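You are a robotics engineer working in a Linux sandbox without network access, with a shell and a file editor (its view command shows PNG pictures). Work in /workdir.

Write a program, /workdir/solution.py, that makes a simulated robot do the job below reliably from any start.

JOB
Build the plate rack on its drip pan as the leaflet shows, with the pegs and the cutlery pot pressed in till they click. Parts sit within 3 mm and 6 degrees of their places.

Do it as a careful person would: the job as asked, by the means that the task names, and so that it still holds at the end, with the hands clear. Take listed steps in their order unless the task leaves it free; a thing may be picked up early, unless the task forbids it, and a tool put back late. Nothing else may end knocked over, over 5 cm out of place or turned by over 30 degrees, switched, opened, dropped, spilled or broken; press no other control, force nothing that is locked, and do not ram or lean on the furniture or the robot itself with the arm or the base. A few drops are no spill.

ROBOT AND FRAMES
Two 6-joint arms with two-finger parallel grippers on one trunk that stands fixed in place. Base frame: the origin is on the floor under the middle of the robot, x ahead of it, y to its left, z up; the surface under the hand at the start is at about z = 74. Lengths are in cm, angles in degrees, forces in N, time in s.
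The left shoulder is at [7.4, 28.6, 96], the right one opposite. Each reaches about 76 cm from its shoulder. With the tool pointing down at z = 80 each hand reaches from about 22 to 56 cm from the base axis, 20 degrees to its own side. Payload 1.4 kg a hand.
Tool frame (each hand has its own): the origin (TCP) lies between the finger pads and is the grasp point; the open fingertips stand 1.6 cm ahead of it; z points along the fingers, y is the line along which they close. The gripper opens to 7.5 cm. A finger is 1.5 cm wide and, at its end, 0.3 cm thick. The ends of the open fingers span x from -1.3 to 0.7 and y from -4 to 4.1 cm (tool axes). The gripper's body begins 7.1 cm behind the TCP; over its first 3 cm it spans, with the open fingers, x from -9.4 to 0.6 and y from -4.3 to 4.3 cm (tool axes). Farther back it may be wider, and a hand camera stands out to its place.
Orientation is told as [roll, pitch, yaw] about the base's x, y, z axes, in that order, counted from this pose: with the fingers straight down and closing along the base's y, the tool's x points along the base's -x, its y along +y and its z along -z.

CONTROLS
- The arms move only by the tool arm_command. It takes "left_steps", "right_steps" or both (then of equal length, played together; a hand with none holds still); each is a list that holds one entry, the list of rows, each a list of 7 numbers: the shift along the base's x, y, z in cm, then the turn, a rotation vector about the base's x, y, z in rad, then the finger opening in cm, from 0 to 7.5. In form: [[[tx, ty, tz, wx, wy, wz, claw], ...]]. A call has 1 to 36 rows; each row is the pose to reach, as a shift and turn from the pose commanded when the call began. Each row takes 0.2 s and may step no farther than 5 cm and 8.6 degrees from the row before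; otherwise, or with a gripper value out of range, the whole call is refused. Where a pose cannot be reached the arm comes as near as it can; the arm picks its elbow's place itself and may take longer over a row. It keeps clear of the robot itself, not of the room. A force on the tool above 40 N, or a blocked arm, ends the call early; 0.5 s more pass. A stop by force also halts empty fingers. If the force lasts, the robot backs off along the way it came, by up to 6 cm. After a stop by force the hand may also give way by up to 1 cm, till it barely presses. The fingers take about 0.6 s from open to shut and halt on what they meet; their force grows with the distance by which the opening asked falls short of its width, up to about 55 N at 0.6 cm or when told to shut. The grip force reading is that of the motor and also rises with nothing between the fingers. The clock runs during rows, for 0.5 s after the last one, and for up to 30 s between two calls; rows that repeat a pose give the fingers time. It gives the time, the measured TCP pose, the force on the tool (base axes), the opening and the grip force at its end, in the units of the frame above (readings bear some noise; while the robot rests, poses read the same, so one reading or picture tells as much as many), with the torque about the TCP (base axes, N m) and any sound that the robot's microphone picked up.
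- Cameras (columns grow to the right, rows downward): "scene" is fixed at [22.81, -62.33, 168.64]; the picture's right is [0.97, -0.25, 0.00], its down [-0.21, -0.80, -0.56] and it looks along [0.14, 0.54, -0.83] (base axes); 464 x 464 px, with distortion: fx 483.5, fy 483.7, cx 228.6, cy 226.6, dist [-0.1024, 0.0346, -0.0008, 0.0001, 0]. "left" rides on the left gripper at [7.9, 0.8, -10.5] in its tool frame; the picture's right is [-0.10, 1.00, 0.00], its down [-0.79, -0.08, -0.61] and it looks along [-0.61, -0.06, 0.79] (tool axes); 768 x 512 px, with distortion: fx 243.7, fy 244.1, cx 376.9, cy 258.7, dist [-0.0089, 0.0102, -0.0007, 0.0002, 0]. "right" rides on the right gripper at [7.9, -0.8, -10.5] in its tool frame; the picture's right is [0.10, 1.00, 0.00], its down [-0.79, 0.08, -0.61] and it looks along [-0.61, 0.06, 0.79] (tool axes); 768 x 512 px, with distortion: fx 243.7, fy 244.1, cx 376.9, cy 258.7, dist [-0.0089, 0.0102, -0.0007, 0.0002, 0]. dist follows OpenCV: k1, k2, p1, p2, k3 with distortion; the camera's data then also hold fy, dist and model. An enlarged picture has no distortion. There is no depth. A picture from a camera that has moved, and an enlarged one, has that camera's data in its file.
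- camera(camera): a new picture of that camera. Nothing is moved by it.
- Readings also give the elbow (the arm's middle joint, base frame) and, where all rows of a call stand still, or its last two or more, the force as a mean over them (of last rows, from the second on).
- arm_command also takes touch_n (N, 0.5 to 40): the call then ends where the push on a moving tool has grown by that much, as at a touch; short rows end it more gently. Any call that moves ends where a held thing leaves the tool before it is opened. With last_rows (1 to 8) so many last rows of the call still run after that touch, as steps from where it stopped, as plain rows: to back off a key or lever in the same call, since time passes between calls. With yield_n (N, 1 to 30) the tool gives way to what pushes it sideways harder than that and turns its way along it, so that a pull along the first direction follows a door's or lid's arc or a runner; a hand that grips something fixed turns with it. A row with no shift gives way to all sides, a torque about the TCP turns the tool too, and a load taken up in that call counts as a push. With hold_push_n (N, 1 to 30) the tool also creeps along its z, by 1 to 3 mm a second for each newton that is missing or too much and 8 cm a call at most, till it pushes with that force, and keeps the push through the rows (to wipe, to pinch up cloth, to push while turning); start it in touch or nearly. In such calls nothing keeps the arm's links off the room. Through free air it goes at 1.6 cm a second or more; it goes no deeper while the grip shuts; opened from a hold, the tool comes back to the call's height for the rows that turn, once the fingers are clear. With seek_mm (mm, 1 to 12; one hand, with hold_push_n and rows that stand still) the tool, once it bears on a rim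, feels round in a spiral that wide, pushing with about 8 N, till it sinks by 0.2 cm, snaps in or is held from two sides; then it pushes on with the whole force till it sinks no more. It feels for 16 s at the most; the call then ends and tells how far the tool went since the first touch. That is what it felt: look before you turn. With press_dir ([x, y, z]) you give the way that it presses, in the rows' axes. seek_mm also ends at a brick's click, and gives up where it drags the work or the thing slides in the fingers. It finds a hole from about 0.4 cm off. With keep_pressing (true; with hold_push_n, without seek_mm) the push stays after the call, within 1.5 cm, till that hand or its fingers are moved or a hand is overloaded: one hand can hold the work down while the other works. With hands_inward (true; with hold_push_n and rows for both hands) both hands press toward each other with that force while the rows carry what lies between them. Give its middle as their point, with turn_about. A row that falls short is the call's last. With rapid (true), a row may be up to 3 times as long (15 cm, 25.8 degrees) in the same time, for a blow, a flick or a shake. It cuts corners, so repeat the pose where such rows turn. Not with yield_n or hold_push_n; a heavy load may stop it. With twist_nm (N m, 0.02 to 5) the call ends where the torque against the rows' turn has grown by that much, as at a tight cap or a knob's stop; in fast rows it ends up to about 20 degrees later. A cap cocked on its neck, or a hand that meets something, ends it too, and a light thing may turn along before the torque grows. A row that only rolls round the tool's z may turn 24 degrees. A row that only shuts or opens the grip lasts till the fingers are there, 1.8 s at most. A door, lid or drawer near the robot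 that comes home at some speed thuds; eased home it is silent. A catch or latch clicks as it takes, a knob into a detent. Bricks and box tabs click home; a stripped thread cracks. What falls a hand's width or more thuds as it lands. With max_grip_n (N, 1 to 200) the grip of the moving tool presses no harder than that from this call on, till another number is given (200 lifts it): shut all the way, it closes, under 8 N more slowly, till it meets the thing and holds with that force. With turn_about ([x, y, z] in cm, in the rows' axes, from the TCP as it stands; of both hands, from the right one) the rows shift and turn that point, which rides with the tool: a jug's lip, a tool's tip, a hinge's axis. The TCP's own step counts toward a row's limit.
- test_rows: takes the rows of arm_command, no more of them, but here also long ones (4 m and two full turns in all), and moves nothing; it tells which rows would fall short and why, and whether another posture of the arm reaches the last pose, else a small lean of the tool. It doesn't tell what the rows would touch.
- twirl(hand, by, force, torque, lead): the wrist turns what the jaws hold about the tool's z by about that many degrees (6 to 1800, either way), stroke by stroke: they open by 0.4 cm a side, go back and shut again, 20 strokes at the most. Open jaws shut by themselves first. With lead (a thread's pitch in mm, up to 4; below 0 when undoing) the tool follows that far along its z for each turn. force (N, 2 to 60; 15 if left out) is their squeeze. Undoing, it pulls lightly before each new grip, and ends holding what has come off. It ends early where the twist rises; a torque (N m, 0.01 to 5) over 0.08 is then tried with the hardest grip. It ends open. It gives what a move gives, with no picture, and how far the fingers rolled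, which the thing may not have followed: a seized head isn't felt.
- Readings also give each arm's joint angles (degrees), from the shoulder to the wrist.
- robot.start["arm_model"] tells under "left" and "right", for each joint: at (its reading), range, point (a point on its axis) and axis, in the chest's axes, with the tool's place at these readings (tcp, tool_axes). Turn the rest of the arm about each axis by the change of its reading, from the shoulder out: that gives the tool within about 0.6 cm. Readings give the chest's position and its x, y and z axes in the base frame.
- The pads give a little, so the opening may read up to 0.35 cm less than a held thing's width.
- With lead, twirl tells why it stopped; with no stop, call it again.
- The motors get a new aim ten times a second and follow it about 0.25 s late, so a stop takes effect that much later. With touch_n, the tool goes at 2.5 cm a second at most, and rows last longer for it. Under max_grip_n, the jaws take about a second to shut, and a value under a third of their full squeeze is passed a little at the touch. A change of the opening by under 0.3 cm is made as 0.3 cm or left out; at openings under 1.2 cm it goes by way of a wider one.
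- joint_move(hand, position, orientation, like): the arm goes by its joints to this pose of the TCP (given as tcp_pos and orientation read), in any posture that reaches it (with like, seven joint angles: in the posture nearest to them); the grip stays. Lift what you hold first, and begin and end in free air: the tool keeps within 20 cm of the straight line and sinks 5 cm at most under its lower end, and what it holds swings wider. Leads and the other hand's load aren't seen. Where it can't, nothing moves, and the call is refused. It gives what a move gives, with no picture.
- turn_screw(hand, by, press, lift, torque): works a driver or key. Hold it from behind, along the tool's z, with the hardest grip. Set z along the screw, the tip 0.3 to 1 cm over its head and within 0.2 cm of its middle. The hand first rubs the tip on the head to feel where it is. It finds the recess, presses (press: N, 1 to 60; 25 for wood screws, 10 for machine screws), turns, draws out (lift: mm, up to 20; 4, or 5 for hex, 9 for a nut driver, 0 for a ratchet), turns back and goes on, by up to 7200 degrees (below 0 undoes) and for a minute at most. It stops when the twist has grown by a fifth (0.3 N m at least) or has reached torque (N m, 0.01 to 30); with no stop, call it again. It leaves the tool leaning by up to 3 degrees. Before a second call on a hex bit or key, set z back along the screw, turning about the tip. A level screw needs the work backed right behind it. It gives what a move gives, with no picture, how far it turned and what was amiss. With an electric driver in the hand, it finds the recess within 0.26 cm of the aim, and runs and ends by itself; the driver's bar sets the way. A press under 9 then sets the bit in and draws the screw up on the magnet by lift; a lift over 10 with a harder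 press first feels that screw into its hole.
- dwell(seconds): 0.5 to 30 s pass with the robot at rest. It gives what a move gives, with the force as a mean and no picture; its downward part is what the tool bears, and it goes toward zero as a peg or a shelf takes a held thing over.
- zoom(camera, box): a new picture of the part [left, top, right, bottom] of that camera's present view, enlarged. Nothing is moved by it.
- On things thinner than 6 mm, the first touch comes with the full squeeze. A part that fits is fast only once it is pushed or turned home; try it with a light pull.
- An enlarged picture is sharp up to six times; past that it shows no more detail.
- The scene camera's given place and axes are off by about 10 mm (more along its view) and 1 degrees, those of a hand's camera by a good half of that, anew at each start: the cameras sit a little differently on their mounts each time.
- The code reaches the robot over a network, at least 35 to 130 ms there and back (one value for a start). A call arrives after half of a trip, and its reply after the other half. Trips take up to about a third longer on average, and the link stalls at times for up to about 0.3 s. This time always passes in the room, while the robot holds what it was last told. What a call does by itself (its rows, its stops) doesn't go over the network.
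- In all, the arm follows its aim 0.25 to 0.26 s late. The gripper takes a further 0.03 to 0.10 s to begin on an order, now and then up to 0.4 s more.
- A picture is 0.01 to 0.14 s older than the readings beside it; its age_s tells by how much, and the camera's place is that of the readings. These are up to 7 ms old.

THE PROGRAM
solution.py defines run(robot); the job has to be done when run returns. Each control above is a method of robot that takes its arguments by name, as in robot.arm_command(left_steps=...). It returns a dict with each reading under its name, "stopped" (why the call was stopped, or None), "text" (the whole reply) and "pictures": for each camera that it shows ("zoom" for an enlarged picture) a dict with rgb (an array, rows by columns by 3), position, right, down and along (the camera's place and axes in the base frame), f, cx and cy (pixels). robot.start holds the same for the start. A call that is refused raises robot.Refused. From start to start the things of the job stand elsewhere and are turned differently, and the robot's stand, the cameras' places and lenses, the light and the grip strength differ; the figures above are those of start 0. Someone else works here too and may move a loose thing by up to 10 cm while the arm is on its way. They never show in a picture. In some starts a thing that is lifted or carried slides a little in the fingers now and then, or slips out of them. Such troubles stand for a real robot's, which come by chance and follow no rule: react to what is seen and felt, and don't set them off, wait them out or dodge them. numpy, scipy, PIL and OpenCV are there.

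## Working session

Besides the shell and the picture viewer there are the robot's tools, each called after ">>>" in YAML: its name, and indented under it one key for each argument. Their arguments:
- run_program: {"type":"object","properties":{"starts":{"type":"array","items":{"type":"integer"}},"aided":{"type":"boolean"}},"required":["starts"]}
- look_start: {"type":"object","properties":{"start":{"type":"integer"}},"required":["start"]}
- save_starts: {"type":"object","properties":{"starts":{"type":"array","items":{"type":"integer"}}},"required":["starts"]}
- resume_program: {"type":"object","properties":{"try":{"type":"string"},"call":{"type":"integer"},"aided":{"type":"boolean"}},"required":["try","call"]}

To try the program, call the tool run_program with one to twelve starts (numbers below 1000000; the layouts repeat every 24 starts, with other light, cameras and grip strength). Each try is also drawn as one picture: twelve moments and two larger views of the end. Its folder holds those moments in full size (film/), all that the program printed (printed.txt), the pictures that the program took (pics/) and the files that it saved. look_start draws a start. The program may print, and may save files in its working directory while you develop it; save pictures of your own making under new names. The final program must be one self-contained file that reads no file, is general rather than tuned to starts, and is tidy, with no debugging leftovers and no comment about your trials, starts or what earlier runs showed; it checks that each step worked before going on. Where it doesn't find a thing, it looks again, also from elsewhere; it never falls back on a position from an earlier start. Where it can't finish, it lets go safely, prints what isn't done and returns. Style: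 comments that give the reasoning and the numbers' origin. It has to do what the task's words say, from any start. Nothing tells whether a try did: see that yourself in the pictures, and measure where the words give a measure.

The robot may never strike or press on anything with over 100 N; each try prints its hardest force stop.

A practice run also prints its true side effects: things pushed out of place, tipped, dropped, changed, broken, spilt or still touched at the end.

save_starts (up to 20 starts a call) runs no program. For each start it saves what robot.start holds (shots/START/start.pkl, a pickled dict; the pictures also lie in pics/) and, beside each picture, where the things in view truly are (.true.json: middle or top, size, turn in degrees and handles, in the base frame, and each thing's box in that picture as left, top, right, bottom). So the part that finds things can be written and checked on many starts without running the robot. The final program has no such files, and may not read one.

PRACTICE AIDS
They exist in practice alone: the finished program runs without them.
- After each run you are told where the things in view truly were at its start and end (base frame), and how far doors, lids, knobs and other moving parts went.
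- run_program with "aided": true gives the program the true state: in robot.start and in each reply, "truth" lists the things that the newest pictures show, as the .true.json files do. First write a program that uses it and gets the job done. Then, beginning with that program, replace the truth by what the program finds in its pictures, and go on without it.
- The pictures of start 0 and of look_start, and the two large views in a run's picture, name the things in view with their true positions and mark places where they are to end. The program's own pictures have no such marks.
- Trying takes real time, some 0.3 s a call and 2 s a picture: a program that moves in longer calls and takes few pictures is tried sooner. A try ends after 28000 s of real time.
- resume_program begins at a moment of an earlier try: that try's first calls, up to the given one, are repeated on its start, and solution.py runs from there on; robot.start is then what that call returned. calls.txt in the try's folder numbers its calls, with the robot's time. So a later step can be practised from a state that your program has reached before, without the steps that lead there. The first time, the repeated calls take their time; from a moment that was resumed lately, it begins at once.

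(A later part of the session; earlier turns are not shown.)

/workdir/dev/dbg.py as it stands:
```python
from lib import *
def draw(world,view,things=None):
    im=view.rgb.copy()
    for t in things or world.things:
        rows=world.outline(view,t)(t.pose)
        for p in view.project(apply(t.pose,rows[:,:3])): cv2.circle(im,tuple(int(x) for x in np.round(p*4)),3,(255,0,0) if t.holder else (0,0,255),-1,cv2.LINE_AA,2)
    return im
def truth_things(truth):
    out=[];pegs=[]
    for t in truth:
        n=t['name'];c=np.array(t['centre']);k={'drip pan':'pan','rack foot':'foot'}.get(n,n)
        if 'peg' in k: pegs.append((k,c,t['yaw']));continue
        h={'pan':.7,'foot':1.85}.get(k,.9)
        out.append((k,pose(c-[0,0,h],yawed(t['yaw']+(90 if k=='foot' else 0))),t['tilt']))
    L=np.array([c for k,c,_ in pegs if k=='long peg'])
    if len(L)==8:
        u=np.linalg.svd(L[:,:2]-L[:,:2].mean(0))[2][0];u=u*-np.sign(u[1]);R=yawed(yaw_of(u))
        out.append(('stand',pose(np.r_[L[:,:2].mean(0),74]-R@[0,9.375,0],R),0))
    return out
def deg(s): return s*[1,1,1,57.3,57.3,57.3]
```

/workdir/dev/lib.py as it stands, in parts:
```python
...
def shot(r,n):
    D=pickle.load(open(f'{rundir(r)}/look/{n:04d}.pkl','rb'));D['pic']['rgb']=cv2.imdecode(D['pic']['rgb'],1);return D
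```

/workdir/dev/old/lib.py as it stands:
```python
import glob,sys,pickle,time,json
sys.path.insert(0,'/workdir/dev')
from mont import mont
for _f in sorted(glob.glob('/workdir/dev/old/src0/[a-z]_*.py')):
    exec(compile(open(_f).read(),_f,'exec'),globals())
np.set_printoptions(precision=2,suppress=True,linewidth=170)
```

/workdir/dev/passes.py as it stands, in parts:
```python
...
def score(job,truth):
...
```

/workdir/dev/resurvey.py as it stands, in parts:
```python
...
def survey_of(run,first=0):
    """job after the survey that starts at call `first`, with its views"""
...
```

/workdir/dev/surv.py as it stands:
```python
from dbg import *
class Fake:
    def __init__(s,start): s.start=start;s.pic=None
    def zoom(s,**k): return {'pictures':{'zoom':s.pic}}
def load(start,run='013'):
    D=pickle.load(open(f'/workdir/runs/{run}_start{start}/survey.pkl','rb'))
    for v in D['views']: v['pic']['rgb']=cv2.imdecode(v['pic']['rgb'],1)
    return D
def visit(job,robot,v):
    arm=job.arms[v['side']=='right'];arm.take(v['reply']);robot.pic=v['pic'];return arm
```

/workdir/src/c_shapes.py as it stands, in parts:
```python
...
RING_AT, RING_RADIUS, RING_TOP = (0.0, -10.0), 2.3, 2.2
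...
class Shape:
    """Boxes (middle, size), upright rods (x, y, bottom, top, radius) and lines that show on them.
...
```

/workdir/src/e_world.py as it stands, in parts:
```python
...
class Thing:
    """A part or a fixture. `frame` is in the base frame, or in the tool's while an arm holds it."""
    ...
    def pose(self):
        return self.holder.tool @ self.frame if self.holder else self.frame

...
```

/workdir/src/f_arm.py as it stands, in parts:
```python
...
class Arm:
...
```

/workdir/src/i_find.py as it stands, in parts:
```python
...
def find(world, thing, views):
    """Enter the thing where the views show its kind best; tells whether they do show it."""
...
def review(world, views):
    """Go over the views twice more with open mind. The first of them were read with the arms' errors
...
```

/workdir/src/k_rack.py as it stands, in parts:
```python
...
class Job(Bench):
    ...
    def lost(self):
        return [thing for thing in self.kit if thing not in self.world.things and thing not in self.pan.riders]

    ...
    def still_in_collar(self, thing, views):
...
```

```bash
cd /workdir; cat src/k_*
```

```text
# ---------------------------------------------------------------------------------------------
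# Building the rack
# ---------------------------------------------------------------------------------------------

HOVER = 0.45                                  # cm over the mouth at which a part is lined up
FORCES = (7, 12, 16, 19, 22, 25, 29, 33)      # N; the task gives 6 to 30 for a push fit
# Offsets (cm, along and across the view) for further tries at a hole; its chamfer catches 1.5 mm.
TRIES = [(0, 0), (0, 0), (0, 0.16), (0, -0.16), (0.16, 0), (-0.16, 0), (0, 0),
         (0.2, 0.2), (-0.2, -0.2), (0.2, -0.2), (-0.2, 0.2)]
ATTEMPTS = 7                                  # at one place, counting those that a moved or slipped part spoils
TOLERANCE = 0.3                               # cm, from the task


class Place:
    """Where a part belongs, as a pose in the pan's frame, and the places that it rests on. It meets
    the mouth of its pocket or hole at `mouth` cm over its seat, with the given points of its own."""

    def __init__(self, name, kind, local, bases=()):
        self.name, self.kind, self.local, self.bases, self.thing = name, kind, local, bases, None
        self.pressed = len(bases) == 1
        self.mouth, self.points = [(LUG_HEIGHT, [(-8, 0, 0), (8, 0, 0)]), (TENON, [(0, 0, -TENON)]),
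                                   (PIN_HEIGHT, [(-PIN_HOLE_X, 0, 0), (PIN_HOLE_X, 0, 0)])][len(bases)]


def leaflet_places(pan, stand):
    """The leaflet's steps 2 to 8 in order. In a row the far pegs go first, so none is reached over."""
    feet = [Place(f"{side} foot", "foot", pose((x, 0, PAN_FLOOR), yawed(90)))
            for side, x in (("left", -PIN_HOLE_X), ("right", PIN_HOLE_X))]
    rails = [Place(f"{row} rail", kind, pose((0, y, PAN_FLOOR + FOOT[2])), feet)
             for row, kind, y in zip(("back", "middle", "front"), ("plain rail", "plain rail", "green rail"), PIN_X[::-1])]
    pressed = []
    for rail, kind, holes in zip(rails + rails[2:], ("long peg", "long peg", "short peg", "pot"),
                                 (PEG_HOLE_X, PEG_HOLE_X, PEG_HOLE_X[:3], PEG_HOLE_X[3:])):
        row = [Place(f"{kind} in hole {PEG_HOLE_X.index(x) + 1} of the {rail.name}", kind, rail.local @ pose((x, 0, RAIL[2])), [rail])
               for x in holes]
        pressed += sorted(row, key=lambda place: -norm((pan @ place.local)[:3, 3] - stand))
    return feet + rails + pressed


class Job(Bench):
    def __init__(self, robot):
        super().__init__(robot)
        self.slots, self.places, self.doubtful = list(STAND_SLOTS), [], []
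        self.kit[-1].collar = pose((*RING_AT, RING_TOP))

    # -- Where things are and where they go

    def lost(self):
        return [thing for thing in self.kit if thing not in self.world.things and thing not in self.pan.riders]

    def stock(self, kind):
        """The parts of a kind that are to be had, as things or as slots of the stand, with their poses.
        One that lies loose on the pan is in the way, so it has to be the next."""
        loose = [(thing, thing.pose) for thing in self.world.things if thing.kind == kind and thing not in self.pan.riders]
        on_pan = [(thing, frame) for thing, frame in loose if (abs((inv(self.pan.frame) @ frame)[:2, 3]) < PAN_HALF).all()]
        return on_pan or loose or [(slot, self.stand.frame @ pose((*slot[1], COLLAR_TOP))) for slot in self.slots if slot[0] == kind]

    def gather(self, kind=None):
        """Search the table for the things whose places are unknown. What stays hidden is sought
        again, from elsewhere, if it is a fixture or if no other part of this kind is left."""
        for _ in range(3):
            if not any(thing in (self.pan, self.stand) or not thing.sought or thing.kind == kind and not self.stock(kind)
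                       for thing in self.lost()):
                return
            views = self.survey()
            for thing in self.lost():
                before, thing.sought = thing.frame, True
                if not self.still_in_collar(thing, views) and find(self.world, thing, views) and thing is self.pan:
                    self.orient_pan(before)
                if thing is self.stand and before is None:
                    review(self.world, views)
        for fixture in set(self.lost()) & {self.pan, self.stand}:
            raise Failed(f"the {fixture.kind} cannot be found")

    def still_in_collar(self, thing, views):
        if thing.collar is None or self.stand in self.lost():
            return False
        before = self.world.state()
        self.world.spawn(thing, self.stand, thing.collar, spread(0.04, 1))
        shown = [(self.world.see(thing, view, firm=True), thing.last_fit is not None) for view in replay(views)]
        if sum(seen for seen, _ in shown) < max(3, sum(expected for _, expected in shown) / 2):
            self.world.revert(before)
        return thing in self.world.things

    def orient_pan(self, before):
        """The pan looks the same both ways round. The green rail goes on the side of the arm that
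        fetches the short pegs, or stays where it is, and what was built rides along."""
        ways = [self.pan.frame, self.pan.frame @ pose(rotation=yawed(180))]
        holes = [(x, PIN_X[0], 0) for x in PEG_HOLE_X[:3]]
        self.pan.frame = min(ways, key=lambda way: -way[:3, 0] @ before[:3, 0] if self.pan.riders
                             else norm(apply(way, holes) - self.arms[1].linkage.base).max())
        for rider in self.pan.riders:
            self.world.spawn(rider, self.pan, inv(before) @ rider.frame, spread((0.12, 0.12, 0.02), 0.4))

    def goal(self, place, height=0.0):
        """The pose for a part at this height over its seat, going by the parts that it rests on."""
        asked = [base.thing.frame @ inv(base.local) @ place.local for base in place.bases] or [self.pan.frame @ place.local]
        frame = asked[0]
        if len(asked) == 2:
            left, right = (apply(frame, point) for frame, point in zip(asked, place.points))
            frame = pose((left + right) / 2, yawed(yaw_of(right - left)))
        return raised(aligned(frame, 2, UP), height)

    def offsets(self, place, thing):
        return apply(thing.pose, place.points) - apply(self.goal(place), place.points)

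    def height(self, place, thing):
        return self.offsets(place, thing)[:, 2].max()

    # -- Getting a part into a hand that can fit it

    def finishing(self, place, without=None):
        """For each arm, the cost of fitting a part with each grasp."""
        how, room = HANDLING[place.kind], self.room(without=without)
        return {arm: stances(arm, room, place.kind, self.goal(place), how.grasps)[0] + how.fitting for arm in self.arms}

    def choose(self, place):
        """The arm, the part and the grasp that serve this place best."""
        how, stock = HANDLING[place.kind], self.stock(place.kind)
        finish, options = self.finishing(place, stock[0][0] if len(stock) == 1 else None), []
        for arm, (source, frame) in itertools.product(self.arms, stock):
            costs, spins = stances(arm, self.room(), place.kind, frame, how.grasps)
            options += [(costs[k] + how.carrying[k], finish[arm][k], arm, source, spins[k] @ how.grasps[k])
                        for k in np.flatnonzero(np.isfinite(costs))]
        if not options:
            raise Failed(f"no hand can get at a {place.kind}")
        # Plans with a hand-over take long to work out, so only the easiest grasps are followed up.
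        options.sort(key=lambda option: option[0])
        best = min(options, key=lambda option: sum(option[:2]))
        for batch, again, beyond in ((options[:8], False, 2 * HAND_OVER), (options[8:30], False, np.inf), (options[:8], True, np.inf)):
            for cost, _, arm, source, grasp in batch:
                if sum(best[:2]) >= beyond:
                    rest = self.onward(arm, place.kind, grasp, finish, again)[0]
                    best = min(best, (cost, rest, arm, source, grasp), key=lambda option: sum(option[:2]))
        if np.isinf(best[1]):
            raise Failed(f"no grasp serves for the {place.name}")
        arm, source, grasp = best[2:]
        return arm, source if isinstance(source, Thing) else self.single_out(source), grasp

    def single_out(self, slot):
        """A peg that is about to be taken becomes a thing of its own."""
        self.slots.remove(slot)
        self.stand.shape = stand_shape(self.slots)
        peg = Thing(slot[0])
        peg.collar = pose((*slot[1], COLLAR_TOP))
        self.kit.append(peg)
        return self.world.spawn(peg, self.stand, peg.collar, spread(0.04, 1))

    def fetch(self, place):
        """A part for this place, held so that it can be fitted, and its frame turned to suit."""
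        thing = next((thing for thing in self.world.things if thing.holder), None)
        if not thing:
            arm, thing, grasp = self.choose(place)
            self.pick(arm, thing, grasp)
        how = HANDLING[place.kind]
        for _ in range(3):
            grasp = inv(thing.frame)
            (cost,), (spin,) = stances(thing.holder, self.room(), place.kind, self.goal(place), grasp[None], 0.5)
            cost, passed = cost if how.fits(grasp) else np.inf, np.inf
            if cost > 2 * HAND_OVER:
                passed, meeting, theirs = self.onward(thing.holder, place.kind, grasp, self.finishing(place), np.isinf(cost))
            if cost < passed:
                thing.frame = thing.frame @ inv(spin)
                return thing
            if np.isinf(passed):
                break
            self.pass_over(thing, meeting, theirs)
        self.set_down(thing)
        raise Failed(f"the {place.kind} could not be brought to its place as it was held")

    # -- Fitting it

    def look_at(self, place, thing):
        """Look at the part together with what it goes on."""
        self.confirm(thing.holder, framing(thing), thing, self.pan, *[base.thing for base in place.bases if place.pressed])

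    def line_up(self, place, thing, aside):
        """Bring the part over the mouth, by sight. Each step lands 0.6 mm off by chance, so the demand eases."""
        for within in (0.07, 0.1, 0.1, 0.12, 0.15, 0.2):
            self.look_at(place, thing)
            over = pose(aside) @ self.goal(place, place.mouth + HOVER)
            if norm((apply(thing.pose, place.points) - apply(over, place.points)) * [1, 1, 0.25]).max() < within:
                return
            thing.holder.steer(over @ inv(thing.frame))

    def lower(self, place, thing, aside):
        """Tells whether the part went in: a loose one to its seat, a pressed one some way past the mouth."""
        self.descend(thing, pose(aside) @ self.goal(place, place.mouth - 0.5), place.mouth + 0.5)
        self.look_at(place, thing)
        if place.pressed:
            return thing.holder.clicks > 0 or self.height(place, thing) < place.mouth - 0.15
        return abs(self.offsets(place, thing)[:, 2]).max() < 0.28

    def press(self, place, thing, hardest):
        """Push harder and harder, keeping the part upright over its hole. Tells whether it clicked,
        or was seen to drop onto its seat; the push ends early if it turns out to stand on the rim."""
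        arm, start = thing.holder, self.height(place, thing)

        def home():
            return arm.clicks > 0 or self.height(place, thing) < min(0.25, start - 0.6)

        try:
            for force in FORCES:
                if home() or force > hardest or self.height(place, thing) > place.mouth:
                    break
                arm.push(self.goal(place, self.height(place, thing)) @ inv(thing.frame), force, thing.pose[:3, 3])
                arm.unsettle(0.7, 2)
                if not arm.clicks:
                    self.world.loosen([thing], between_pads(thing, spread((0.05, 0.02, 0.05), (0.2, 1.5, 0.2))))
                    self.look(arm, CLOSE)
        except Failed as trouble:
            print(f"{place.name}: {trouble}")
        done, height = home(), self.height(place, thing)
        arm.push(self.goal(place, min(0, height) if done else height) @ inv(thing.frame), 0, thing.pose[:3, 3])
        return done

    def back_off(self, place, thing):
        """The part stood on the rim. That tells how far from the camera it is, which pictures tell poorly."""
        arm, offsets = thing.holder, self.offsets(place, thing)
        point, short = apply(thing.pose, place.points)[offsets[:, 2].argmax()], place.mouth - offsets[:, 2].max()
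        self.world.loosen([thing], between_pads(thing, SLIDE / 16))
        if abs(short) < 0.6:
            self.world.assume(thing, place.bases[0].thing if place.pressed else self.pan, point, [short], 0.08 ** 2, axes=[2])
        self.jostle()
        arm.steer(raised(arm.tool, place.mouth + HOVER - self.offsets(place, thing)[:, 2].min()))

    def jostle(self):
        """A touch may have moved the pan, the rack in its pockets, and each part within its play."""
        self.world.loosen([self.pan, *self.pan.riders], spread((0.04, 0.04, 0), (0, 0, 0.15)))
        if self.pan.riders:
            self.world.loosen(self.pan.riders, spread((0.06, 0.06, 0), (0, 0, 0.15)))
        for rider in self.pan.riders:
            self.world.loosen([rider], spread((0.025, 0.025, 0.01), 0.08))

    def fit(self, place, thing):
        arm, held = thing.holder, inv(thing.frame)
        inward = unit((arm.linkage.base - self.goal(place)[:3, 3]) * [1, 1, 0])
        above = [pose(back * inward) @ self.goal(place, up) @ held for up, back in ((7, 0), (7, 3), (6, 6), (4.5, 2))]
        start = self.first_free(arm, above, 1.5)
        arm.tried.append(self.goal(place) @ held)
        self.travel(arm, self.goal(place, LIFT) @ held if start is None else start)
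        self.confirm(arm, WIDE, thing, self.pan)
        if len(self.pan.riders) > 2:
            self.rule_out_lookalikes(self.pan)
        self.travel(arm, self.goal(place, place.mouth + HOVER + 0.1) @ inv(thing.frame), 1.5)
        arm.clicks = 0
        for count, (along, across) in enumerate(TRIES):
            aside = yawed(yaw_of(thing.pose[:3, 3] - arm.eye[:3, 3])) @ [along, across, 0]
            self.line_up(place, thing, aside)
            # The full push is held back at first: on the rim it would only shift the rack.
            hardest = FORCES[-1 if count > 1 or place.kind == "pot" else -3]
            if self.lower(place, thing, aside) and (not place.pressed or self.press(place, thing, hardest)):
                break
            self.back_off(place, thing)
        else:
            raise Failed(f"the {place.name} does not go in")
        try:
            self.let_go(thing)
        finally:
            self.jostle()
            if place.pressed:
                self.fasten(place, thing)
        if not place.pressed:
            self.accept(place, thing, arm)

    def accept(self, place, thing, arm):
        """A loose part that is seen to lie in its place rides with the pan from now on."""
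        self.confirm(arm, WIDE, thing)
        miss = self.offsets(place, thing)
        if abs(miss[:, 2]).max() > 0.25 or norm(miss).max() > TOLERANCE + 0.1:
            raise Failed(f"the {place.name} is not seated")
        play = in_axes(thing.frame) @ spread((0.12, 0.1, 0.04), (0.3, 0.15, 0.6)) @ in_axes(thing.frame).T
        self.world.assume(thing, self.pan, thing.frame[:3, 3], gap(self.goal(place), thing.frame), play)
        self.pan.riders.append(thing)
        place.thing = thing

    def fasten(self, place, thing):
        """A part that has clicked in is one piece with its rail. It may lean a few degrees, so only its foot is looked for."""
        rail = place.bases[0]
        self.world.forget(thing)
        self.kit.remove(thing)
        rail.thing.shape = rail.thing.shape.bearing(thing.shape, *(inv(rail.local) @ place.local)[:3, 3], RAIL[2] + 2)
        place.thing = thing

    # -- The whole

    def recover(self, trouble, put_back):
        """Get the hands clear, and give up on the places of what has gone missing or left a hand."""
        lost = [thing for thing in getattr(trouble, "things", ()) if not thing.holder]
        for arm in self.arms:
            load = self.held(arm)
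            if load and HANDLING[load.kind].fills(arm.width):
                self.world.loosen([load], between_pads(load, 4 * SLIDE))
            elif load:
                lost.append(load)
        for thing in {self.pan if thing in self.pan.riders else thing for thing in lost}:
            self.lose(thing)
        for arm in sorted(self.arms, key=lambda arm: self.held(arm) is not None):
            arm.load = np.zeros(6)
            if not self.held(arm) and arm.opening < 1:
                arm.grip(min(FULL_OPEN, arm.width + 2))
            room, balls = self.surroundings(arm)
            if room.clearance(arm, arm.tool[None], balls)[0] < 2 or arm.tool[2, 3] < TABLE_Z + 18:
                arm.line(raised(arm.tool, LIFT) if self.held(arm) else backed(arm.tool, BACK))
        for load in filter(None, map(self.held, self.arms if put_back else ())):
            self.set_down(load)

    def insist(self, name, action, times):
        """Try an action up to so many times, clearing up after each failure. Tells whether it worked.
        A part that keeps failing is put back, to be looked at and taken anew."""
        trouble = None
        for count in range(times):
            try:
                if trouble:
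                    self.recover(trouble, put_back=count % 3 == 0)
                action()
                return True
            except (Failed, self.arms[0].robot.Refused) as error:
                trouble = error
                print(f"{name}: {trouble}")
        return False

    def plan(self):
        self.gather()
        self.places = leaflet_places(self.pan.frame, self.arms[1].linkage.base)

    def fill(self, place):
        if not place.thing:
            self.gather(place.kind)
            self.fit(place, self.fetch(place))
        for arm in self.arms:
            arm.tried = []

    def clear_off(self):
        """Set down what is still held and take the hands away."""
        if any(map(self.held, self.arms)) or not all(place.thing for place in self.places):
            self.recover(None, put_back=True)
        for arm in self.arms:
            self.park(arm)

    def inspect(self):
        """From above and from both sides: does each part show in its place, with the hands off?"""
        shown = set()
        for arm in self.arms:
            toward = (self.pan.frame[:3, 3] - arm.linkage.base) * [1, 1, 0]
            tool = self.first_free(arm, [tool_pose(self.pan.frame[:3, 3] - back * unit(toward) + 24 * UP, yaw_of(toward), lean)
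                                         for back, lean in ((0, 0), (5, 12), (10, 25), (15, 35))], 2.5)
            if tool is not None:
                self.travel(arm, tool)
                self.jostle()
                seen = self.look(arm, WIDE, [self.pan])
                shown.update(place for place in self.places if self.sits(place, seen))
                self.park(arm)
        self.doubtful = [place for place in self.places if place not in shown]

    def sits(self, place, seen):
        if not place.pressed:
            return place.thing in seen and norm(self.offsets(place, place.thing)).max() < TOLERANCE
        part = Thing(place.kind, self.goal(place))
        fit = self.view.fit(self.world.outline(self.view, part), part.frame, spread(0.05, 2))
        return fit is not None and fit.support > ENOUGH


def run(robot):
    job = Job(robot)
    built = job.insist("looking round", job.plan, 3) and all(
        job.insist(place.name, lambda: job.fill(place), ATTEMPTS) for place in job.places)
    if not job.insist("clearing off", job.clear_off, 3):
        print("Not done: the hands could not be taken clear.")
    if not built:
        print("Not done:", ", ".join(place.name for place in job.places if not place.thing) or "the whole rack")
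    elif not job.insist("the last look", job.inspect, 2) or job.doubtful:
        print("All parts were fitted, but not seen in place at the end:", ", ".join(place.name for place in job.doubtful) or "the rack")
    else:
        print("The rack is built.")
```

```bash
cd /workdir; cat dev/hooks.py dev/layouts.py dev/resurvey.py dev/build.py
```

```text
# ======================================================================= development hooks
import os, re, copy, traceback, pickle, time, io
np.set_printoptions(precision=2, suppress=True, linewidth=170)
LOG = open('log.txt', 'w'); CALLS = []
def say(*a): print(*a, file=LOG, flush=True)
def deg(s): return s * [1, 1, 1, 57.3, 57.3, 57.3]
class Tap:
    def __init__(s, r, n=0): s.r = r; s.start = r.start; s.Refused = r.Refused; s.n = n; s.truth = r.start.get('truth'); s.t = 0
    def __getattr__(s, name):
        def call(**k):
            out = getattr(s.r, name)(**k); s.n += 1; s.truth = out.get('truth') or s.truth; s.t = out.get('t', s.t)
            CALLS.append((name, k, {a: b for a, b in out.items() if a != 'pictures'}))
            for p in (out.get('pictures') or {}).values(): s.pic = p
            snd = [l for l in out['text'].split('\n') if re.search('sound|heard|click|thud|short|slid|slip|reach', l)]
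            if out.get('stopped') or snd: say(f'  [{s.n}] STOP/SOUND', out.get('stopped'), snd)
            return out
        return call
class Pk(pickle.Pickler):
    def persistent_id(s, o):
        if isinstance(o, Tap): return ('tap',)
        if isinstance(o, View): return ('view',)
        if isinstance(o, type) and globals().get(o.__name__) is o and o.__module__ == Thing.__module__: return ('class', o.__name__)
        if isinstance(o, Shape):
            for k, v in SHAPES.items():
                if v is o: return ('shape', k)
def dumps(o):
    f = io.BytesIO(); Pk(f, 2).dump(o); return f.getvalue()
def loads(b, robot=None):
    class U(pickle.Unpickler):
        def persistent_load(s, p): return {'tap': lambda: robot, 'view': lambda: None, 'class': lambda: globals()[p[1]], 'shape': lambda: SHAPES[p[1]]}[p[0]]()
    return U(io.BytesIO(b)).load()
def draw(world, view, things=None):
    im = view.rgb.copy()
    for t in things or world.things:
        rows = world.outline(view, t)(t.pose)
        for p in view.project(apply(t.pose, rows[:, :3])): cv2.circle(im, tuple(int(x) for x in np.round(p * 4)), 3, (255, 0, 0) if t.holder else (0, 0, 255), -1, cv2.LINE_AA, 2)
    return im
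def brief(x):
    if isinstance(x, Arm): return x.side
    if isinstance(x, Thing): return x.kind
    if isinstance(x, Place): return x.name
    if isinstance(x, np.ndarray) and x.shape == (4, 4): return f'{x[:3, 3].round(1)}z{x[:3, 2].round(2)}'
    if isinstance(x, tuple): return '(' + ' '.join(map(brief, x)) + ')'
    if isinstance(x, (dict, list)): return '..'
    return str(x)
def install(tap):
    os.makedirs('look', exist_ok=True); os.makedirs('snap', exist_ok=True); look = Bench.look; see = World.see; line = []
    def see2(self, thing, view, astray=None, riders=(), firm=False):
        ok = see(self, thing, view, astray, riders, firm); f = thing.last_fit
        if f: line.append(f'{"RK" if riders else thing.kind[:2]}{"*" if thing.holder else ""}{"+" if ok else "-"}{f.support*100:.0f}/{f.marks*100:.0f}:{norm(f.step[:3]):.2f}{"!" if f.surprise > GATE else ""}')
        return ok
    def look2(self, arm, *a, **k):
        del line[:]; pre = dumps(self); out = look(self, arm, *a, **k); n = tap.n
        say(f'  [{n}] look {arm.side[0]}', ' '.join(line))
        cv2.imwrite(f'look/{n:04d}.jpg', draw(self.world, self.view)[:, :, ::-1], [1, 88])
        pic = dict(tap.pic); pic['rgb'] = cv2.imencode('.jpg', pic['rgb'], [1, 96])[1]
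        pickle.dump(dict(pre=pre, post=dumps(self), pic=pic, side=arm.side, truth=tap.truth, args=dumps((a, k))), open(f'look/{n:04d}.pkl', 'wb'))
        return out
    Bench.look = look2; World.see = see2
    def trace(cls, name, snap=False, after=None):
        old = getattr(cls, name)
        def new(self, *a, **k):
            name in ('line_up', 'lower', 'press', 'back_off', 'accept') or say(f'[{tap.n}] t{tap.t:.0f} {name}', *map(brief, a)); t0 = time.process_time()
            if snap:
                open(f'snap/{tap.n:04d}_{name}.pkl', 'wb').write(dumps(self)); pickle.dump(CALLS, open('calls.pkl', 'wb'))
            out = old(self, *a, **k); dt = time.process_time() - t0
            if out is not None or after: say(f'   {name} ->', brief(out), after(self, *a) if after else '', f'cpu {dt:.0f}' if dt > 5 else '')
            return out
        setattr(cls, name, new)
    off = lambda self, place, thing, *a: str(self.offsets(place, thing).round(2).tolist()) + f' tilt {angle_between(thing.pose[:3, 2], UP):.1f} F {thing.holder.force if thing.holder else ""}'
    trace(Job, 'fetch', True); trace(Job, 'fit', True, off); trace(Job, 'choose'); trace(Job, 'recover', True); trace(Job, 'inspect', True); trace(Bench, 'set_down', True); trace(Bench, 'lose'); trace(Bench, 'survey', True)
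    trace(Bench, 'pick', False, lambda self, arm, thing, grasp: f'inhand {deg(gap(inv(thing.frame), grasp))} w {arm.width}')
    trace(Bench, 'pass_over', True, lambda self, thing, m, grasp: f'inhand {deg(gap(inv(thing.frame), grasp))} w {thing.holder.width}')
    for name in 'line_up', 'lower', 'press', 'back_off', 'accept': trace(Job, name, False, off)
    push = Arm.push
    def push2(self, tool, force, through):
        push(self, tool, force, through); say(f'  [{tap.n}] push {force} miss {deg(gap(self.tool, tool))} F {self.force}')
    Arm.push = push2
    steer = Arm.steer
    def steer2(self, tool, free=True):
        m0 = gap(self.tool, tool)[:3]; steer(self, tool, free)
        if not self.load.any(): say(f'  [{tap.n}] steer{"" if free else "*"} {m0} -> {gap(self.tool, tool)[:3]} F {self.force} play {np.degrees(self.errors[6]):.2f}')
    Arm.steer = steer2
    swap = World.swap_if_better
    def swap2(self, thing, view, l):
        out = swap(self, thing, view, l)
        if out: say('  SWAPPED', thing.kind, brief(thing.frame))
        return out
    World.swap_if_better = swap2
    recover = Job.recover; tap.troubles = 0
    def recover2(self, *a, **k):
        tap.troubles += 1
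        if tap.troubles > OPT.get('troubles', 99) or time.time() > T0 + 60 * OPT.get('minutes', 999): raise KeyboardInterrupt
        return recover(self, *a, **k)
    Job.recover = recover2
    fetch = Job.fetch
    def fetch2(self, place):
        if time.time() > T0 + 60 * OPT.get('minutes', 999): raise KeyboardInterrupt
        return fetch(self, place)
    Job.fetch = fetch2
    places = leaflet_places
    globals()['leaflet_places'] = lambda *a: [p for p in places(*a) if not p.pressed or re.search(OPT.get('only', ''), p.name)]
    old_find = find
    def find2(world, thing, views):
        t0 = time.process_time(); ok = old_find(world, thing, views); say('  find', thing.kind, ok, brief(thing.frame), f'yaw {yaw_of(thing.frame[:, 0]):.0f}' if ok else '', f'cpu {time.process_time() - t0:.0f}'); return ok
    globals()['find'] = find2
real_run = run; T0 = time.time()
def run(robot):
    RESUME = OPT.get('resume'); tap = Tap(robot, int(os.path.basename(RESUME)[:4]) if RESUME else 0); install(tap)
    try:
        if RESUME:
            job = loads(open(RESUME, 'rb').read(), tap); Job.__new__ = lambda cls, *a: job if a else object.__new__(cls); Job.__init__ = lambda *a: None
            if job.places: Job.plan = lambda self: None
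        real_run(tap)
    except BaseException:
        say(traceback.format_exc()); print(traceback.format_exc()[-500:])
    pickle.dump(CALLS, open('calls.pkl', 'wb')); print('end', tap.n, 'calls', round(tap.t), 's', round((time.time() - T0) / 60), 'min')
from surv import *
class Sim:
    """perfect kinematic robot"""
    def __init__(s,start):
        s.start=dict(start,pictures=pickle.load(open('/workdir/shots/1/start.pkl','rb'))['pictures']);s.Refused=ZeroDivisionError;s.T={k:pose(start[k+'_tcp_pos'],Rotation.from_euler('xyz',start[k+'_orientation'],degrees=True).as_matrix()@FINGERS_DOWN) for k in('left','right')};s.w={'left':7.5,'right':7.5};s.rows=0;s.holdw=1
    def arm_command(s,**k):
        for side in s.T:
            if side+'_steps' in k:
                rows=np.array(k[side+'_steps'][0]);P=[pose()]+[pose(r[:3],turn(r[3:6])) for r in rows];s.rows+=len(rows)+2.5
                for a,b in zip(P,P[1:]): g=gap(b,a);assert norm(g[:3])<5 and norm(g[3:])<.15,g
                assert len(rows)<=36
                s.T[side]=nudged(s.T[side],rows[-1,:6]);s.w[side]=max(rows[-1,6],s.holdw)
        out={'text':'','stopped':None}
        for side,T in s.T.items():
            out.update({side+'_tcp_pos':T[:3,3],side+'_orientation':Rotation.from_matrix(T[:3,:3]@FINGERS_DOWN).as_euler('xyz',degrees=True),side+'_grip_width':s.w[side],side+'_ft_force':[0,0,0]})
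        return out
def desc(g): return f'x{g[0,3]:.0f}z{g[2,3]:.1f}l{math.degrees(math.acos(-g[2,2])):.0f}'
class Dry(Job):
    def gather(s,*a): pass
    def inspect(s): pass
    def look(s,arm,box,watched=(),fingers=False): arm.given_mount=pose((7.9,0,-10.5));s.view=None;arm.robot.rows+=6;return s.world.things
    def close_on(s,arm,thing,grasp,**k):
        arm.robot.holdw=max(HANDLING[thing.kind].widths)-.1;s.log.append(f'{thing.kind[0]}:{arm.side[0].upper()}{desc(grasp)}');super().close_on(arm,thing,grasp)
    def press(s,place,thing,h): thing.holder.line(s.goal(place)@inv(thing.frame));thing.holder.clicks=1;return True
    def lower(s,place,thing,aside): thing.holder.line(s.goal(place)@inv(thing.frame));return True
    def pass_over(s,*a): s.log.append('=>');super().pass_over(*a)
    def recover(s,t): s.log.append(f'TROUBLE {t}');raise t
World.swap_if_better=lambda *a:False
def layout(s,rng=None):
    D=load(s);job=Dry(Sim(D['start']));job.log=[];w=job.world;tr=truth_things(D['truth'])
    T=pickle.load(open(f'/workdir/tmp/pot{s}.pkl','rb'))[0];T=aligned(T,2,unit(T[:3,2]*[1,1,0]));T[2,3]=76.9+.8*(s not in(0,2,3,4));tr.append(('pot',T,0))
    for t in job.kit:
        i=[k for k,_,_ in tr].index(t.kind);t.frame=tr.pop(i)[1]
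        if t.kind in('foot','plain rail','green rail'): t.frame[2,3]=max(t.frame[2,3],74)
        w.enter(t,spread(.1,.5))
    if rng is not None:
        shift=pose((*rng.uniform(-4,4,2),0))
        for t in job.kit: t.frame=shift@t.frame
        pot=job.kit[-1]
        for _ in range(200):
            c=apply(job.stand.frame,(*rng.uniform([-35,-15],[22,25]),0));F=pose((*c[:2],77.7),yawed(rng.uniform(0,360)))@pose((-4.2,0,0),turn([0,math.pi/2,0]))
            if 22<c[0]<60 and c[1]>-55 and job.room(without=pot).distance(apply(F,np.linspace((0,0,1),(0,0,7.4),6))).min()>2.85: pot.frame=F;break
        g=job.kit[2]
        if rng.random()<.4: g.frame=g.frame@pose(rotation=yawed(180))
    job.orient_pan(None)
    return job
if __name__=='__main__':
    for s in map(int,sys.argv[1:]):
        job=layout(s%12,np.random.default_rng(s) if s>11 else None);t0=time.time()
        try: job.plan();[job.fill(p) for p in job.places];job.clear_off()
        except Failed as e: job.log.append(f'FAILED {e}')
        f=lambda T,k=0:f'({T[0,3]:.0f},{T[1,3]:.0f},{yaw_of(T[:,k]):.0f})'
        print(s,f(job.pan.frame),' '.join(x for i,x in enumerate(job.log) if x[0] not in 'ls' or int(x[-2:].replace('l',''))>45),'cpu',round(time.time()-t0),'t',round(job.arms[0].robot.rows*.2),flush=True)
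from dbg import *
def survey_of(run,first=0):
    """job after the survey that starts at call `first`, with its views"""
    ns=[int(f[-8:-4]) for f in sorted(glob.glob(rundir(run)+'/look/*.pkl'))];ns=[n for n in ns if n>first]
    later=[int(os.path.basename(f)[:4]) for f in sorted(glob.glob(rundir(run)+'/snap/*.pkl'))];end=min([n for n in later if n>first]+[9999])
    Ds=[shot(run,n) for n in ns if n<=end];job=loads(Ds[-1]['post']);views=[]
    for n,D in zip(ns,Ds):
        a=[a for a in loads(D['post']).arms if a.side==D['side']][0];arm=[x for x in job.arms if x.side==D['side']][0]
        v=View(D['pic'],a.eye);v.arm,v.q,v.n=arm,a.q,n;v.cover_gripper(a.mount,a.width,.2);views.append(v)
    return job,views,Ds[-1]['truth']
def trace():
    see=World.see;line=[]
    def see2(self,thing,view,astray=None,riders=(),firm=False):
        ok=see(self,thing,view,astray,riders,firm);f=thing.last_fit
        if f: line.append(f'{getattr(view,"n","")}{view.arm.side[0]}{"+" if ok else "-"}{f.support*100:.0f}/{f.marks*100:.0f}:{norm(f.step[:3]):.2f}')
        return ok
    World.see=see2;return line
if __name__=='__main__':
    job,views,truth=survey_of(sys.argv[1],int(sys.argv[2]) if len(sys.argv)>2 else 0);line=trace();old=rating
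    def rating(world,thing,vs):
        del line[:];r=old(world,thing,vs)
        if r>.25: print('    cand %.2f'%r,thing.frame[:3,3],'%.0f'%yaw_of(thing.frame[:,0]),' '.join(line))
        del line[:];return r
    import lib;lib.rating=rating
    for t in job.lost():
        ok=find(job.world,t,views);print(t.kind,ok,t.frame[:3,3],' '.join(line));del line[:]
    for k,T,_ in truth_things(truth): print('truth',k,T[:3,3],round(yaw_of(T[:,0])))
    for a in job.arms: print(a.side,'off',np.degrees(a.errors[OFFSETS]),'sag',np.degrees(a.errors[SAG]),'base',deg(a.errors[BASE]),'mount',deg(a.errors[MOUNT]))
    ims=[draw(job.world,v) for v in replay(views)];mont(ims[:int(os.environ.get('N',20))],'/workdir/tmp/a.png',4,.5,[v.n for v in views])
import sys,glob
src=''.join(open(f).read() for f in sorted(glob.glob('/workdir/src/[a-z]_*.py')))
mode=sys.argv[1];opt=dict(a.split('=',1) for a in sys.argv[2:]);opt={k:int(v) if v.isdigit() else v for k,v in opt.items()}
if 'resume' in opt: opt['resume']=glob.glob('/workdir/'+opt['resume'])[0]
if mode!='final':
    src+=open('/workdir/dev/hooks.py').read()+f'OPT={opt!r}\n'
open('/workdir/solution.py','w').write(src);compile(src,'s','exec');print(mode,len(src.splitlines()),'lines',opt)
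```

```bash
cd /workdir; cat dev/lib.py dev/dbg.py dev/passes.py dev/relook.py dev/pegerr.py dev/lg
```

```text
import glob,sys,pickle,time,json,io,os
sys.path.insert(0,'/workdir/dev')
from mont import mont
for _f in sorted(glob.glob('/workdir/src/[a-z]_*.py')):
    exec(compile(open(_f).read(),_f,'exec'),globals())
np.set_printoptions(precision=2,suppress=True,linewidth=190)
def loads(b, robot=None):
    class U(pickle.Unpickler):
        def persistent_load(s, p): return {'tap': lambda: robot, 'view': lambda: None, 'class': lambda: globals()[p[1]], 'shape': lambda: SHAPES[p[1]]}[p[0]]()
    return U(io.BytesIO(b)).load()
def rundir(r): return sorted(glob.glob(f'/workdir/runs/*{r}'))[-1]
def shot(r,n):
    D=pickle.load(open(f'{rundir(r)}/look/{n:04d}.pkl','rb'));D['pic']['rgb']=cv2.imdecode(D['pic']['rgb'],1);return D
from lib import *
def draw(world,view,things=None):
    im=view.rgb.copy()
    for t in things or world.things:
        rows=world.outline(view,t)(t.pose)
        for p in view.project(apply(t.pose,rows[:,:3])): cv2.circle(im,tuple(int(x) for x in np.round(p*4)),3,(255,0,0) if t.holder else (0,0,255),-1,cv2.LINE_AA,2)
    return im
def truth_things(truth):
    out=[];pegs=[]
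    for t in truth:
        n=t['name'];c=np.array(t['centre']);k={'drip pan':'pan','rack foot':'foot'}.get(n,n)
        if 'peg' in k: pegs.append((k,c,t['yaw']));continue
        h={'pan':.7,'foot':1.85}.get(k,.9)
        out.append((k,pose(c-[0,0,h],yawed(t['yaw']+(90 if k=='foot' else 0))),t['tilt']))
    L=np.array([c for k,c,_ in pegs if k=='long peg'])
    if len(L)==8:
        u=np.linalg.svd(L[:,:2]-L[:,:2].mean(0))[2][0];u=u*-np.sign(u[1]);R=yawed(yaw_of(u))
        out.append(('stand',pose(np.r_[L[:,:2].mean(0),74]-R@[0,9.375,0],R),0))
    return out
def deg(s): return s*[1,1,1,57.3,57.3,57.3]
import sys;sys.path.insert(0,'/workdir/dev')
from resurvey import *
def score(job,truth):
    P,Q,N,Y=[],[],[],[]
    for k,T,_ in truth_things(truth):
        c=[t for t in job.world.things if t.kind==k]
        if c:
            t=min(c,key=lambda t:norm(t.frame[:2,3]-T[:2,3]));P.append(t.frame[:3,3]);Q.append(T[:3,3]);N.append(k[:2]);Y.append(wrap(yaw_of(t.frame[:,0])-yaw_of(T[:,0]),180))
    P,Q=np.array(P),np.array(Q);ok=norm(P-Q)<3;p,q=P[:,:2]-P[ok,:2].mean(0),Q[:,:2]-Q[ok,:2].mean(0)
    a=math.atan2((p[ok,0]*q[ok,1]-p[ok,1]*q[ok,0]).sum(),(p[ok]*q[ok]).sum());r=p@yawed(math.degrees(a))[:2,:2].T-q
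    return f'shift {(P-Q)[ok].mean(0)[:2]} rot {math.degrees(a):.1f} | '+' '.join(f'{n} {norm(e):.2f}/{z:.1f}/{y+math.degrees(a):.1f}' for n,e,z,y in zip(N,r,(P-Q)[:,2],Y))
def again(job,views,k,line):
    w=job.world
    for arm in job.arms:
        c=k*k*ARM_PRIOR.copy();w.cov[np.ix_(arm.slot,arm.slot)]+=c
    for t in w.things: w.loosen([t],k*k*(LOOKS[t.kind].cov+0))
    del line[:];t0=time.time()
    for v in replay(views):
        for t in w.things: w.see(t,v)
    S=[(l,) for l in line];rej=[l for l in line if '-' in l];sup=np.mean([int(l.replace('-','+').split('+')[1].split('/')[0]) for l in line])
    print(f'  pass k={k} fits {len(line)} rejected {len(rej)} support {sup:.1f} {time.time()-t0:.0f}s',' '.join(rej)[:150])
if __name__=='__main__':
  line=trace()
  for run in sys.argv[1:]:
    job,views,_=survey_of(run);truth=shot(run,views[0].n)['truth']
    seen={}
    for v in views:
        for t in shot(run,v.n)['truth']: seen[(t['name'],*np.round(t['centre'][:2]))]=t
    truth=list(seen.values())
    for t in job.lost(): find(job.world,t,views)
    print(run,score(job,truth))
    for k in (1,.5,.5,.01):
        again(job,views,k,line);print('    ',score(job,truth))
    for a in job.arms: print(a.side,'off',np.degrees(a.errors[OFFSETS]),'base',deg(a.errors[BASE]),'mount',deg(a.errors[MOUNT]))
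from dbg import *
class Fake:
    def __init__(s): s.pic=None
    def zoom(s,**k): return {'pictures':{'zoom':s.pic}}
def relook(run,n,verbose=True):
    D=shot(run,n);robot=Fake();robot.pic=D['pic'];job=loads(D['pre'],robot);arm=[a for a in job.arms if a.side==D['side']][0]
    place=next((p for p in job.places if not p.thing),None);load=job.held(arm)
    def off(): return job.offsets(place,load).round(2).tolist() if load and place and load.kind==place.kind else ''
    see=World.see;pic=Arm.picture
    def see2(self,thing,view,astray=None,riders=(),firm=False):
        ok=see(self,thing,view,astray,riders,firm);f=thing.last_fit
        if f and verbose: print(f'   {"RK" if riders else thing.kind:10} {"+" if ok else "-"}{f.support*100:.0f}/{f.marks*100:.0f} n{len(f.met)}',deg(f.step),'sd',deg(np.sqrt(np.diag(f.cov))),off())
        return ok
    def pic2(self,box):
        v=pic(self,box);verbose and print('   picture',off());return v
    World.see=see2;Arm.picture=pic2
    a,k=loads(D['args']);watched=[t for t in job.world.things for w in (a[1] if len(a)>1 else ()) if t.kind==w.kind and norm(t.frame-w.frame).max()<1e-6]
    verbose and print(n,'before',off());job.look(arm,a[0],watched,**k);World.see=see;Arm.picture=pic
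    return job,arm
if __name__=='__main__':
    for n in sys.argv[2].split(','): relook(sys.argv[1],int(n))
import sys;sys.path.insert(0,'/workdir/dev')
from dbg import *
r=sys.argv[1];a,b=map(int,sys.argv[2:4])
for f in sorted(glob.glob(rundir(r)+'/look/*.pkl')):
    n=int(f[-8:-4])
    if not a<=n<=b: continue
    D=pickle.load(open(f,'rb'));job=loads(D['post']);T=D['truth']
    held=[t for t in job.world.things if t.holder and 'peg' in t.kind]
    if not held: continue
    p=held[0];H=PEG_HEIGHT[p.kind];c=apply(p.pose,(0,0,(H-TENON)/2))
    place=next(q for q in job.places if not q.thing);g=job.goal(place);rail=place.bases[0].thing
    tp=[t for t in T if t['name']==p.kind];tr=[t for t in T if t['name']==rail.kind]
    if not tp or not tr: continue
    tp=min(tp,key=lambda t:norm(t['centre']-c));tr=min(tr,key=lambda t:norm(t['centre']-rail.frame[:3,3]))
    yaw=tr['yaw']+(180 if abs(wrap(tr['yaw']-yaw_of(rail.frame[:,0])))>90 else 0)
    lt=(np.array(tp['centre'])-tr['centre'])@yawed(yaw)+[0,0,.89];le=apply(inv(rail.frame),c);h=apply(inv(rail.frame),g[:3,3])
    view=unit((p.pose[:3,3]-p.holder.eye[:3,3])*[1,1,0])@rail.frame[:3,:3];V=np.array([view,np.cross(UP,view),UP])
    print(n,'true',V@(lt-h),'tilt',tp['tilt'],'| est',V@(le-h),'axis',np.degrees(V@rail.frame[:3,:3].T@p.pose[:3,2])[:2],'| err',V@(le-lt),'load',round(norm(p.holder.load),1),'inhand',inv(p.frame)[:3,3],round(math.degrees(math.acos(-inv(p.frame)[2,2])),1))
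#!/bin/bash
# lg run [from [to]] : compact log
awk -v a=${2:-0} -v b=${3:-99999} '{ if (match($0,/\[[0-9]+\]/)) n=substr($0,RSTART+1,RLENGTH-2)+0; if (n>=a && n<=b) print }' /workdir/runs/*$1/log.txt | cut -c1-190
```

```bash
cd /workdir; cat >> dev/lib.py <<'E'
Shape.ceiling=np.inf;Arm.tried=();Thing.collar=None
E
sed -i 's/def recover(s,t): /def recover(s,t,put_back=False): /' dev/layouts.py
cat > tmp/t1.py <<'E'
import sys;sys.path.insert(0,'/workdir/dev')
from passes import *
for run in sys.argv[1:]:
    job,views,_=survey_of(run);seen={}
    for v in views:
        for t in shot(run,v.n)['truth']: seen[(t['name'],*np.round(t['centre'][:2]))]=t
    truth=list(seen.values());t0=time.time()
    job.kit[-1].collar=pose((*RING_AT,RING_TOP))
    for thing in job.lost():
        ok=job.still_in_collar(thing,views) or find(job.world,thing,views)
        if thing is job.stand: review(job.world,views)
        if not ok: print('not found',thing.kind)
    print(run,score(job,truth),'pot',job.kit[-1].frame[:3,3] if job.kit[-1].frame is not None else None,round(time.time()-t0),flush=True)
E
(python tmp/t1.py 016_start0 016_start3 016_start5 > tmp/o1.txt 2>&1 &  python tmp/t1.py 016_start7 016_start8 016_start9 > tmp/o2.txt 2>&1; wait); cat tmp/o1.txt tmp/o2.txt
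```

```text
016_start0 shift [0.27 0.29] rot -0.1 | pa 0.09/0.0/0.3 fo 0.09/-0.0/0.1 fo 0.15/-0.3/0.0 pl 0.05/0.1/0.0 pl 0.01/0.1/0.0 gr 0.05/0.3/0.3 st 0.09/-0.0/-0.1 pot [ 60.9  -31.75  76.93] 90
016_start3 shift [0.17 1.27] rot -0.9 | pa 0.13/0.0/-0.2 fo 0.40/0.2/-0.3 fo 0.04/0.2/-0.0 pl 0.07/0.2/-0.0 pl 0.05/0.2/-0.0 gr 0.21/0.3/0.1 st 0.06/-0.0/-0.1 pot [ 48.08 -42.43  76.75] 87
016_start5 shift [-0.38  0.2 ] rot -0.2 | pa 0.05/0.0/-0.1 fo 0.12/0.0/0.2 fo 0.06/-0.0/0.1 pl 0.04/0.0/0.0 pl 0.02/0.0/0.1 gr 0.04/0.1/0.1 st 0.03/-0.0/-0.1 pot [ 23.27 -31.79  77.66] 91
016_start7 shift [0.63 0.57] rot -0.4 | pa 0.13/0.0/-0.1 fo 0.73/0.1/0.4 fo 0.13/-0.1/-0.2 pl 0.16/0.1/-0.3 pl 0.21/0.1/0.2 gr 0.23/0.2/0.3 st 0.07/-0.0/0.4 pot [ 41.7  -23.19  77.64] 90
016_start8 shift [ 0.16 -0.12] rot 0.1 | pa 0.05/0.0/-0.1 fo 0.09/0.1/0.0 fo 0.09/0.0/0.1 pl 0.04/0.1/0.1 pl 0.06/0.2/0.2 gr 0.05/0.1/0.2 st 0.04/-0.0/0.4 pot [ 34.15 -28.2   77.7 ] 86
016_start9 shift [-0.08 -0.77] rot 0.7 | pa 0.14/0.0/-0.7 fo 0.07/-0.2/-0.5 fo 0.04/0.2/0.5 pl 0.12/0.3/-0.3 pl 0.17/0.5/-0.2 gr 0.12/0.2/-0.0 st 0.14/-0.0/0.1 pot [ 43.46 -24.05  77.69] 87
```

```bash
cd /workdir; (python dev/layouts.py 0 1 2 3 4 5 > tmp/o1.txt 2>&1 &  python dev/layouts.py 6 7 8 9 10 11 > tmp/o2.txt 2>&1; wait); cat tmp/o1.txt tmp/o2.txt
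```

```text
0 (32,5,-2) f:Lx-0z4.1l5 f:Lx0z2.2l10 p:Lx0z2.2l10 p:Lx0z2.2l10 g:Lx3z2.2l20 => g:Rx-12z2.2l20 p:Rx0z4.0l60 cpu 69 t 459
1 (37,12,-90) f:Lx0z2.2l10 f:Lx0z2.2l10 p:Lx0z2.2l10 p:Lx0z2.2l10 g:Lx0z2.2l10 p:Lx0z2.2l105 => p:Rx0z6.6l15 cpu 70 t 462
2 (45,11,-90) f:Lx0z2.2l10 f:Lx0z2.2l10 p:Lx0z2.2l10 p:Lx0z2.2l10 g:Lx0z2.2l10 l:Rx0z7.5l46 p:Rx0z2.2l105 => p:Lx0z6.6l15 cpu 68 t 464
3 (45,2,10) f:Lx0z2.2l10 f:Lx0z2.2l30 p:Lx0z2.2l10 p:Lx0z2.2l10 g:Lx6z2.2l30 => g:Rx-6z2.1l40 p:Rx0z2.2l105 => p:Lx0z7.6l33 cpu 58 t 463
4 (45,15,-85) f:Lx0z2.2l10 f:Lx0z2.2l10 p:Lx0z2.2l10 p:Lx-3z2.2l30 g:Lx0z2.2l10 l:Lx0z7.5l46 p:Lx0z2.2l105 => p:Rx0z7.6l15 cpu 57 t 479
5 (36,6,-90) f:Lx0z2.2l10 f:Rx-7z4.1l5 p:Lx0z2.2l10 p:Lx0z2.2l10 g:Lx0z2.2l10 p:Rx0z7.6l46 cpu 52 t 443
6 (49,6,-98) f:Lx0z2.2l10 f:Lx0z2.2l20 p:Lx-3z2.2l20 => p:Rx12z2.2l20 p:Lx0z2.2l10 g:Lx0z2.2l10 l:Rx0z7.5l52 l:Rx0z7.5l46 p:Rx0z2.2l105 => p:Lx0z6.6l15 cpu 42 t 479
7 (50,5,-7) f:Lx0z2.2l10 f:Lx0z4.1l35 p:Lx0z2.2l10 p:Lx0z2.2l10 g:Lx0z2.2l20 l:Rx0z7.5l52 p:Rx0z2.2l105 => p:Lx0z6.6l40 cpu 38 t 456
8 (50,12,-90) f:Lx0z2.2l10 f:Lx0z2.2l20 p:Lx0z2.1l40 p:Lx0z2.2l10 g:Lx0z2.2l10 l:Lx0z7.5l52 l:Rx0z7.5l52 l:Rx0z7.5l46 l:Rx0z7.5l52 p:Rx0z4.0l105 => p:Lx0z7.6l25 cpu 39 t 466
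9 (43,13,-12) f:Lx0z2.2l10 f:Lx0z2.2l20 p:Lx0z2.2l10 p:Lx0z2.2l10 g:Lx0z2.2l30 l:Lx0z7.5l46 p:Rx0z2.2l105 => p:Lx0z6.6l15 cpu 57 t 465
10 (41,-4,-93) f:Lx0z2.2l10 f:Rx-2z2.2l30 p:Lx-3z2.2l20 p:Lx0z2.2l10 g:Lx0z2.2l10 p:Rx0z2.2l105 => p:Lx0z6.6l25 cpu 66 t 463
11 (49,10,-90) f:Lx0z2.2l10 f:Lx-2z2.1l40 p:Lx0z2.2l30 p:Lx0z2.2l10 g:Lx0z2.2l10 l:Rx0z7.5l46 l:Rx0z7.5l46 p:Rx0z2.2l90 => p:Lx0z6.6l25 cpu 62 t 469
```

```bash
cd /workdir; python dev/build.py dev minutes=70 troubles=12
```

```text
dev 2144 lines {'minutes': 70, 'troubles': 12}
```

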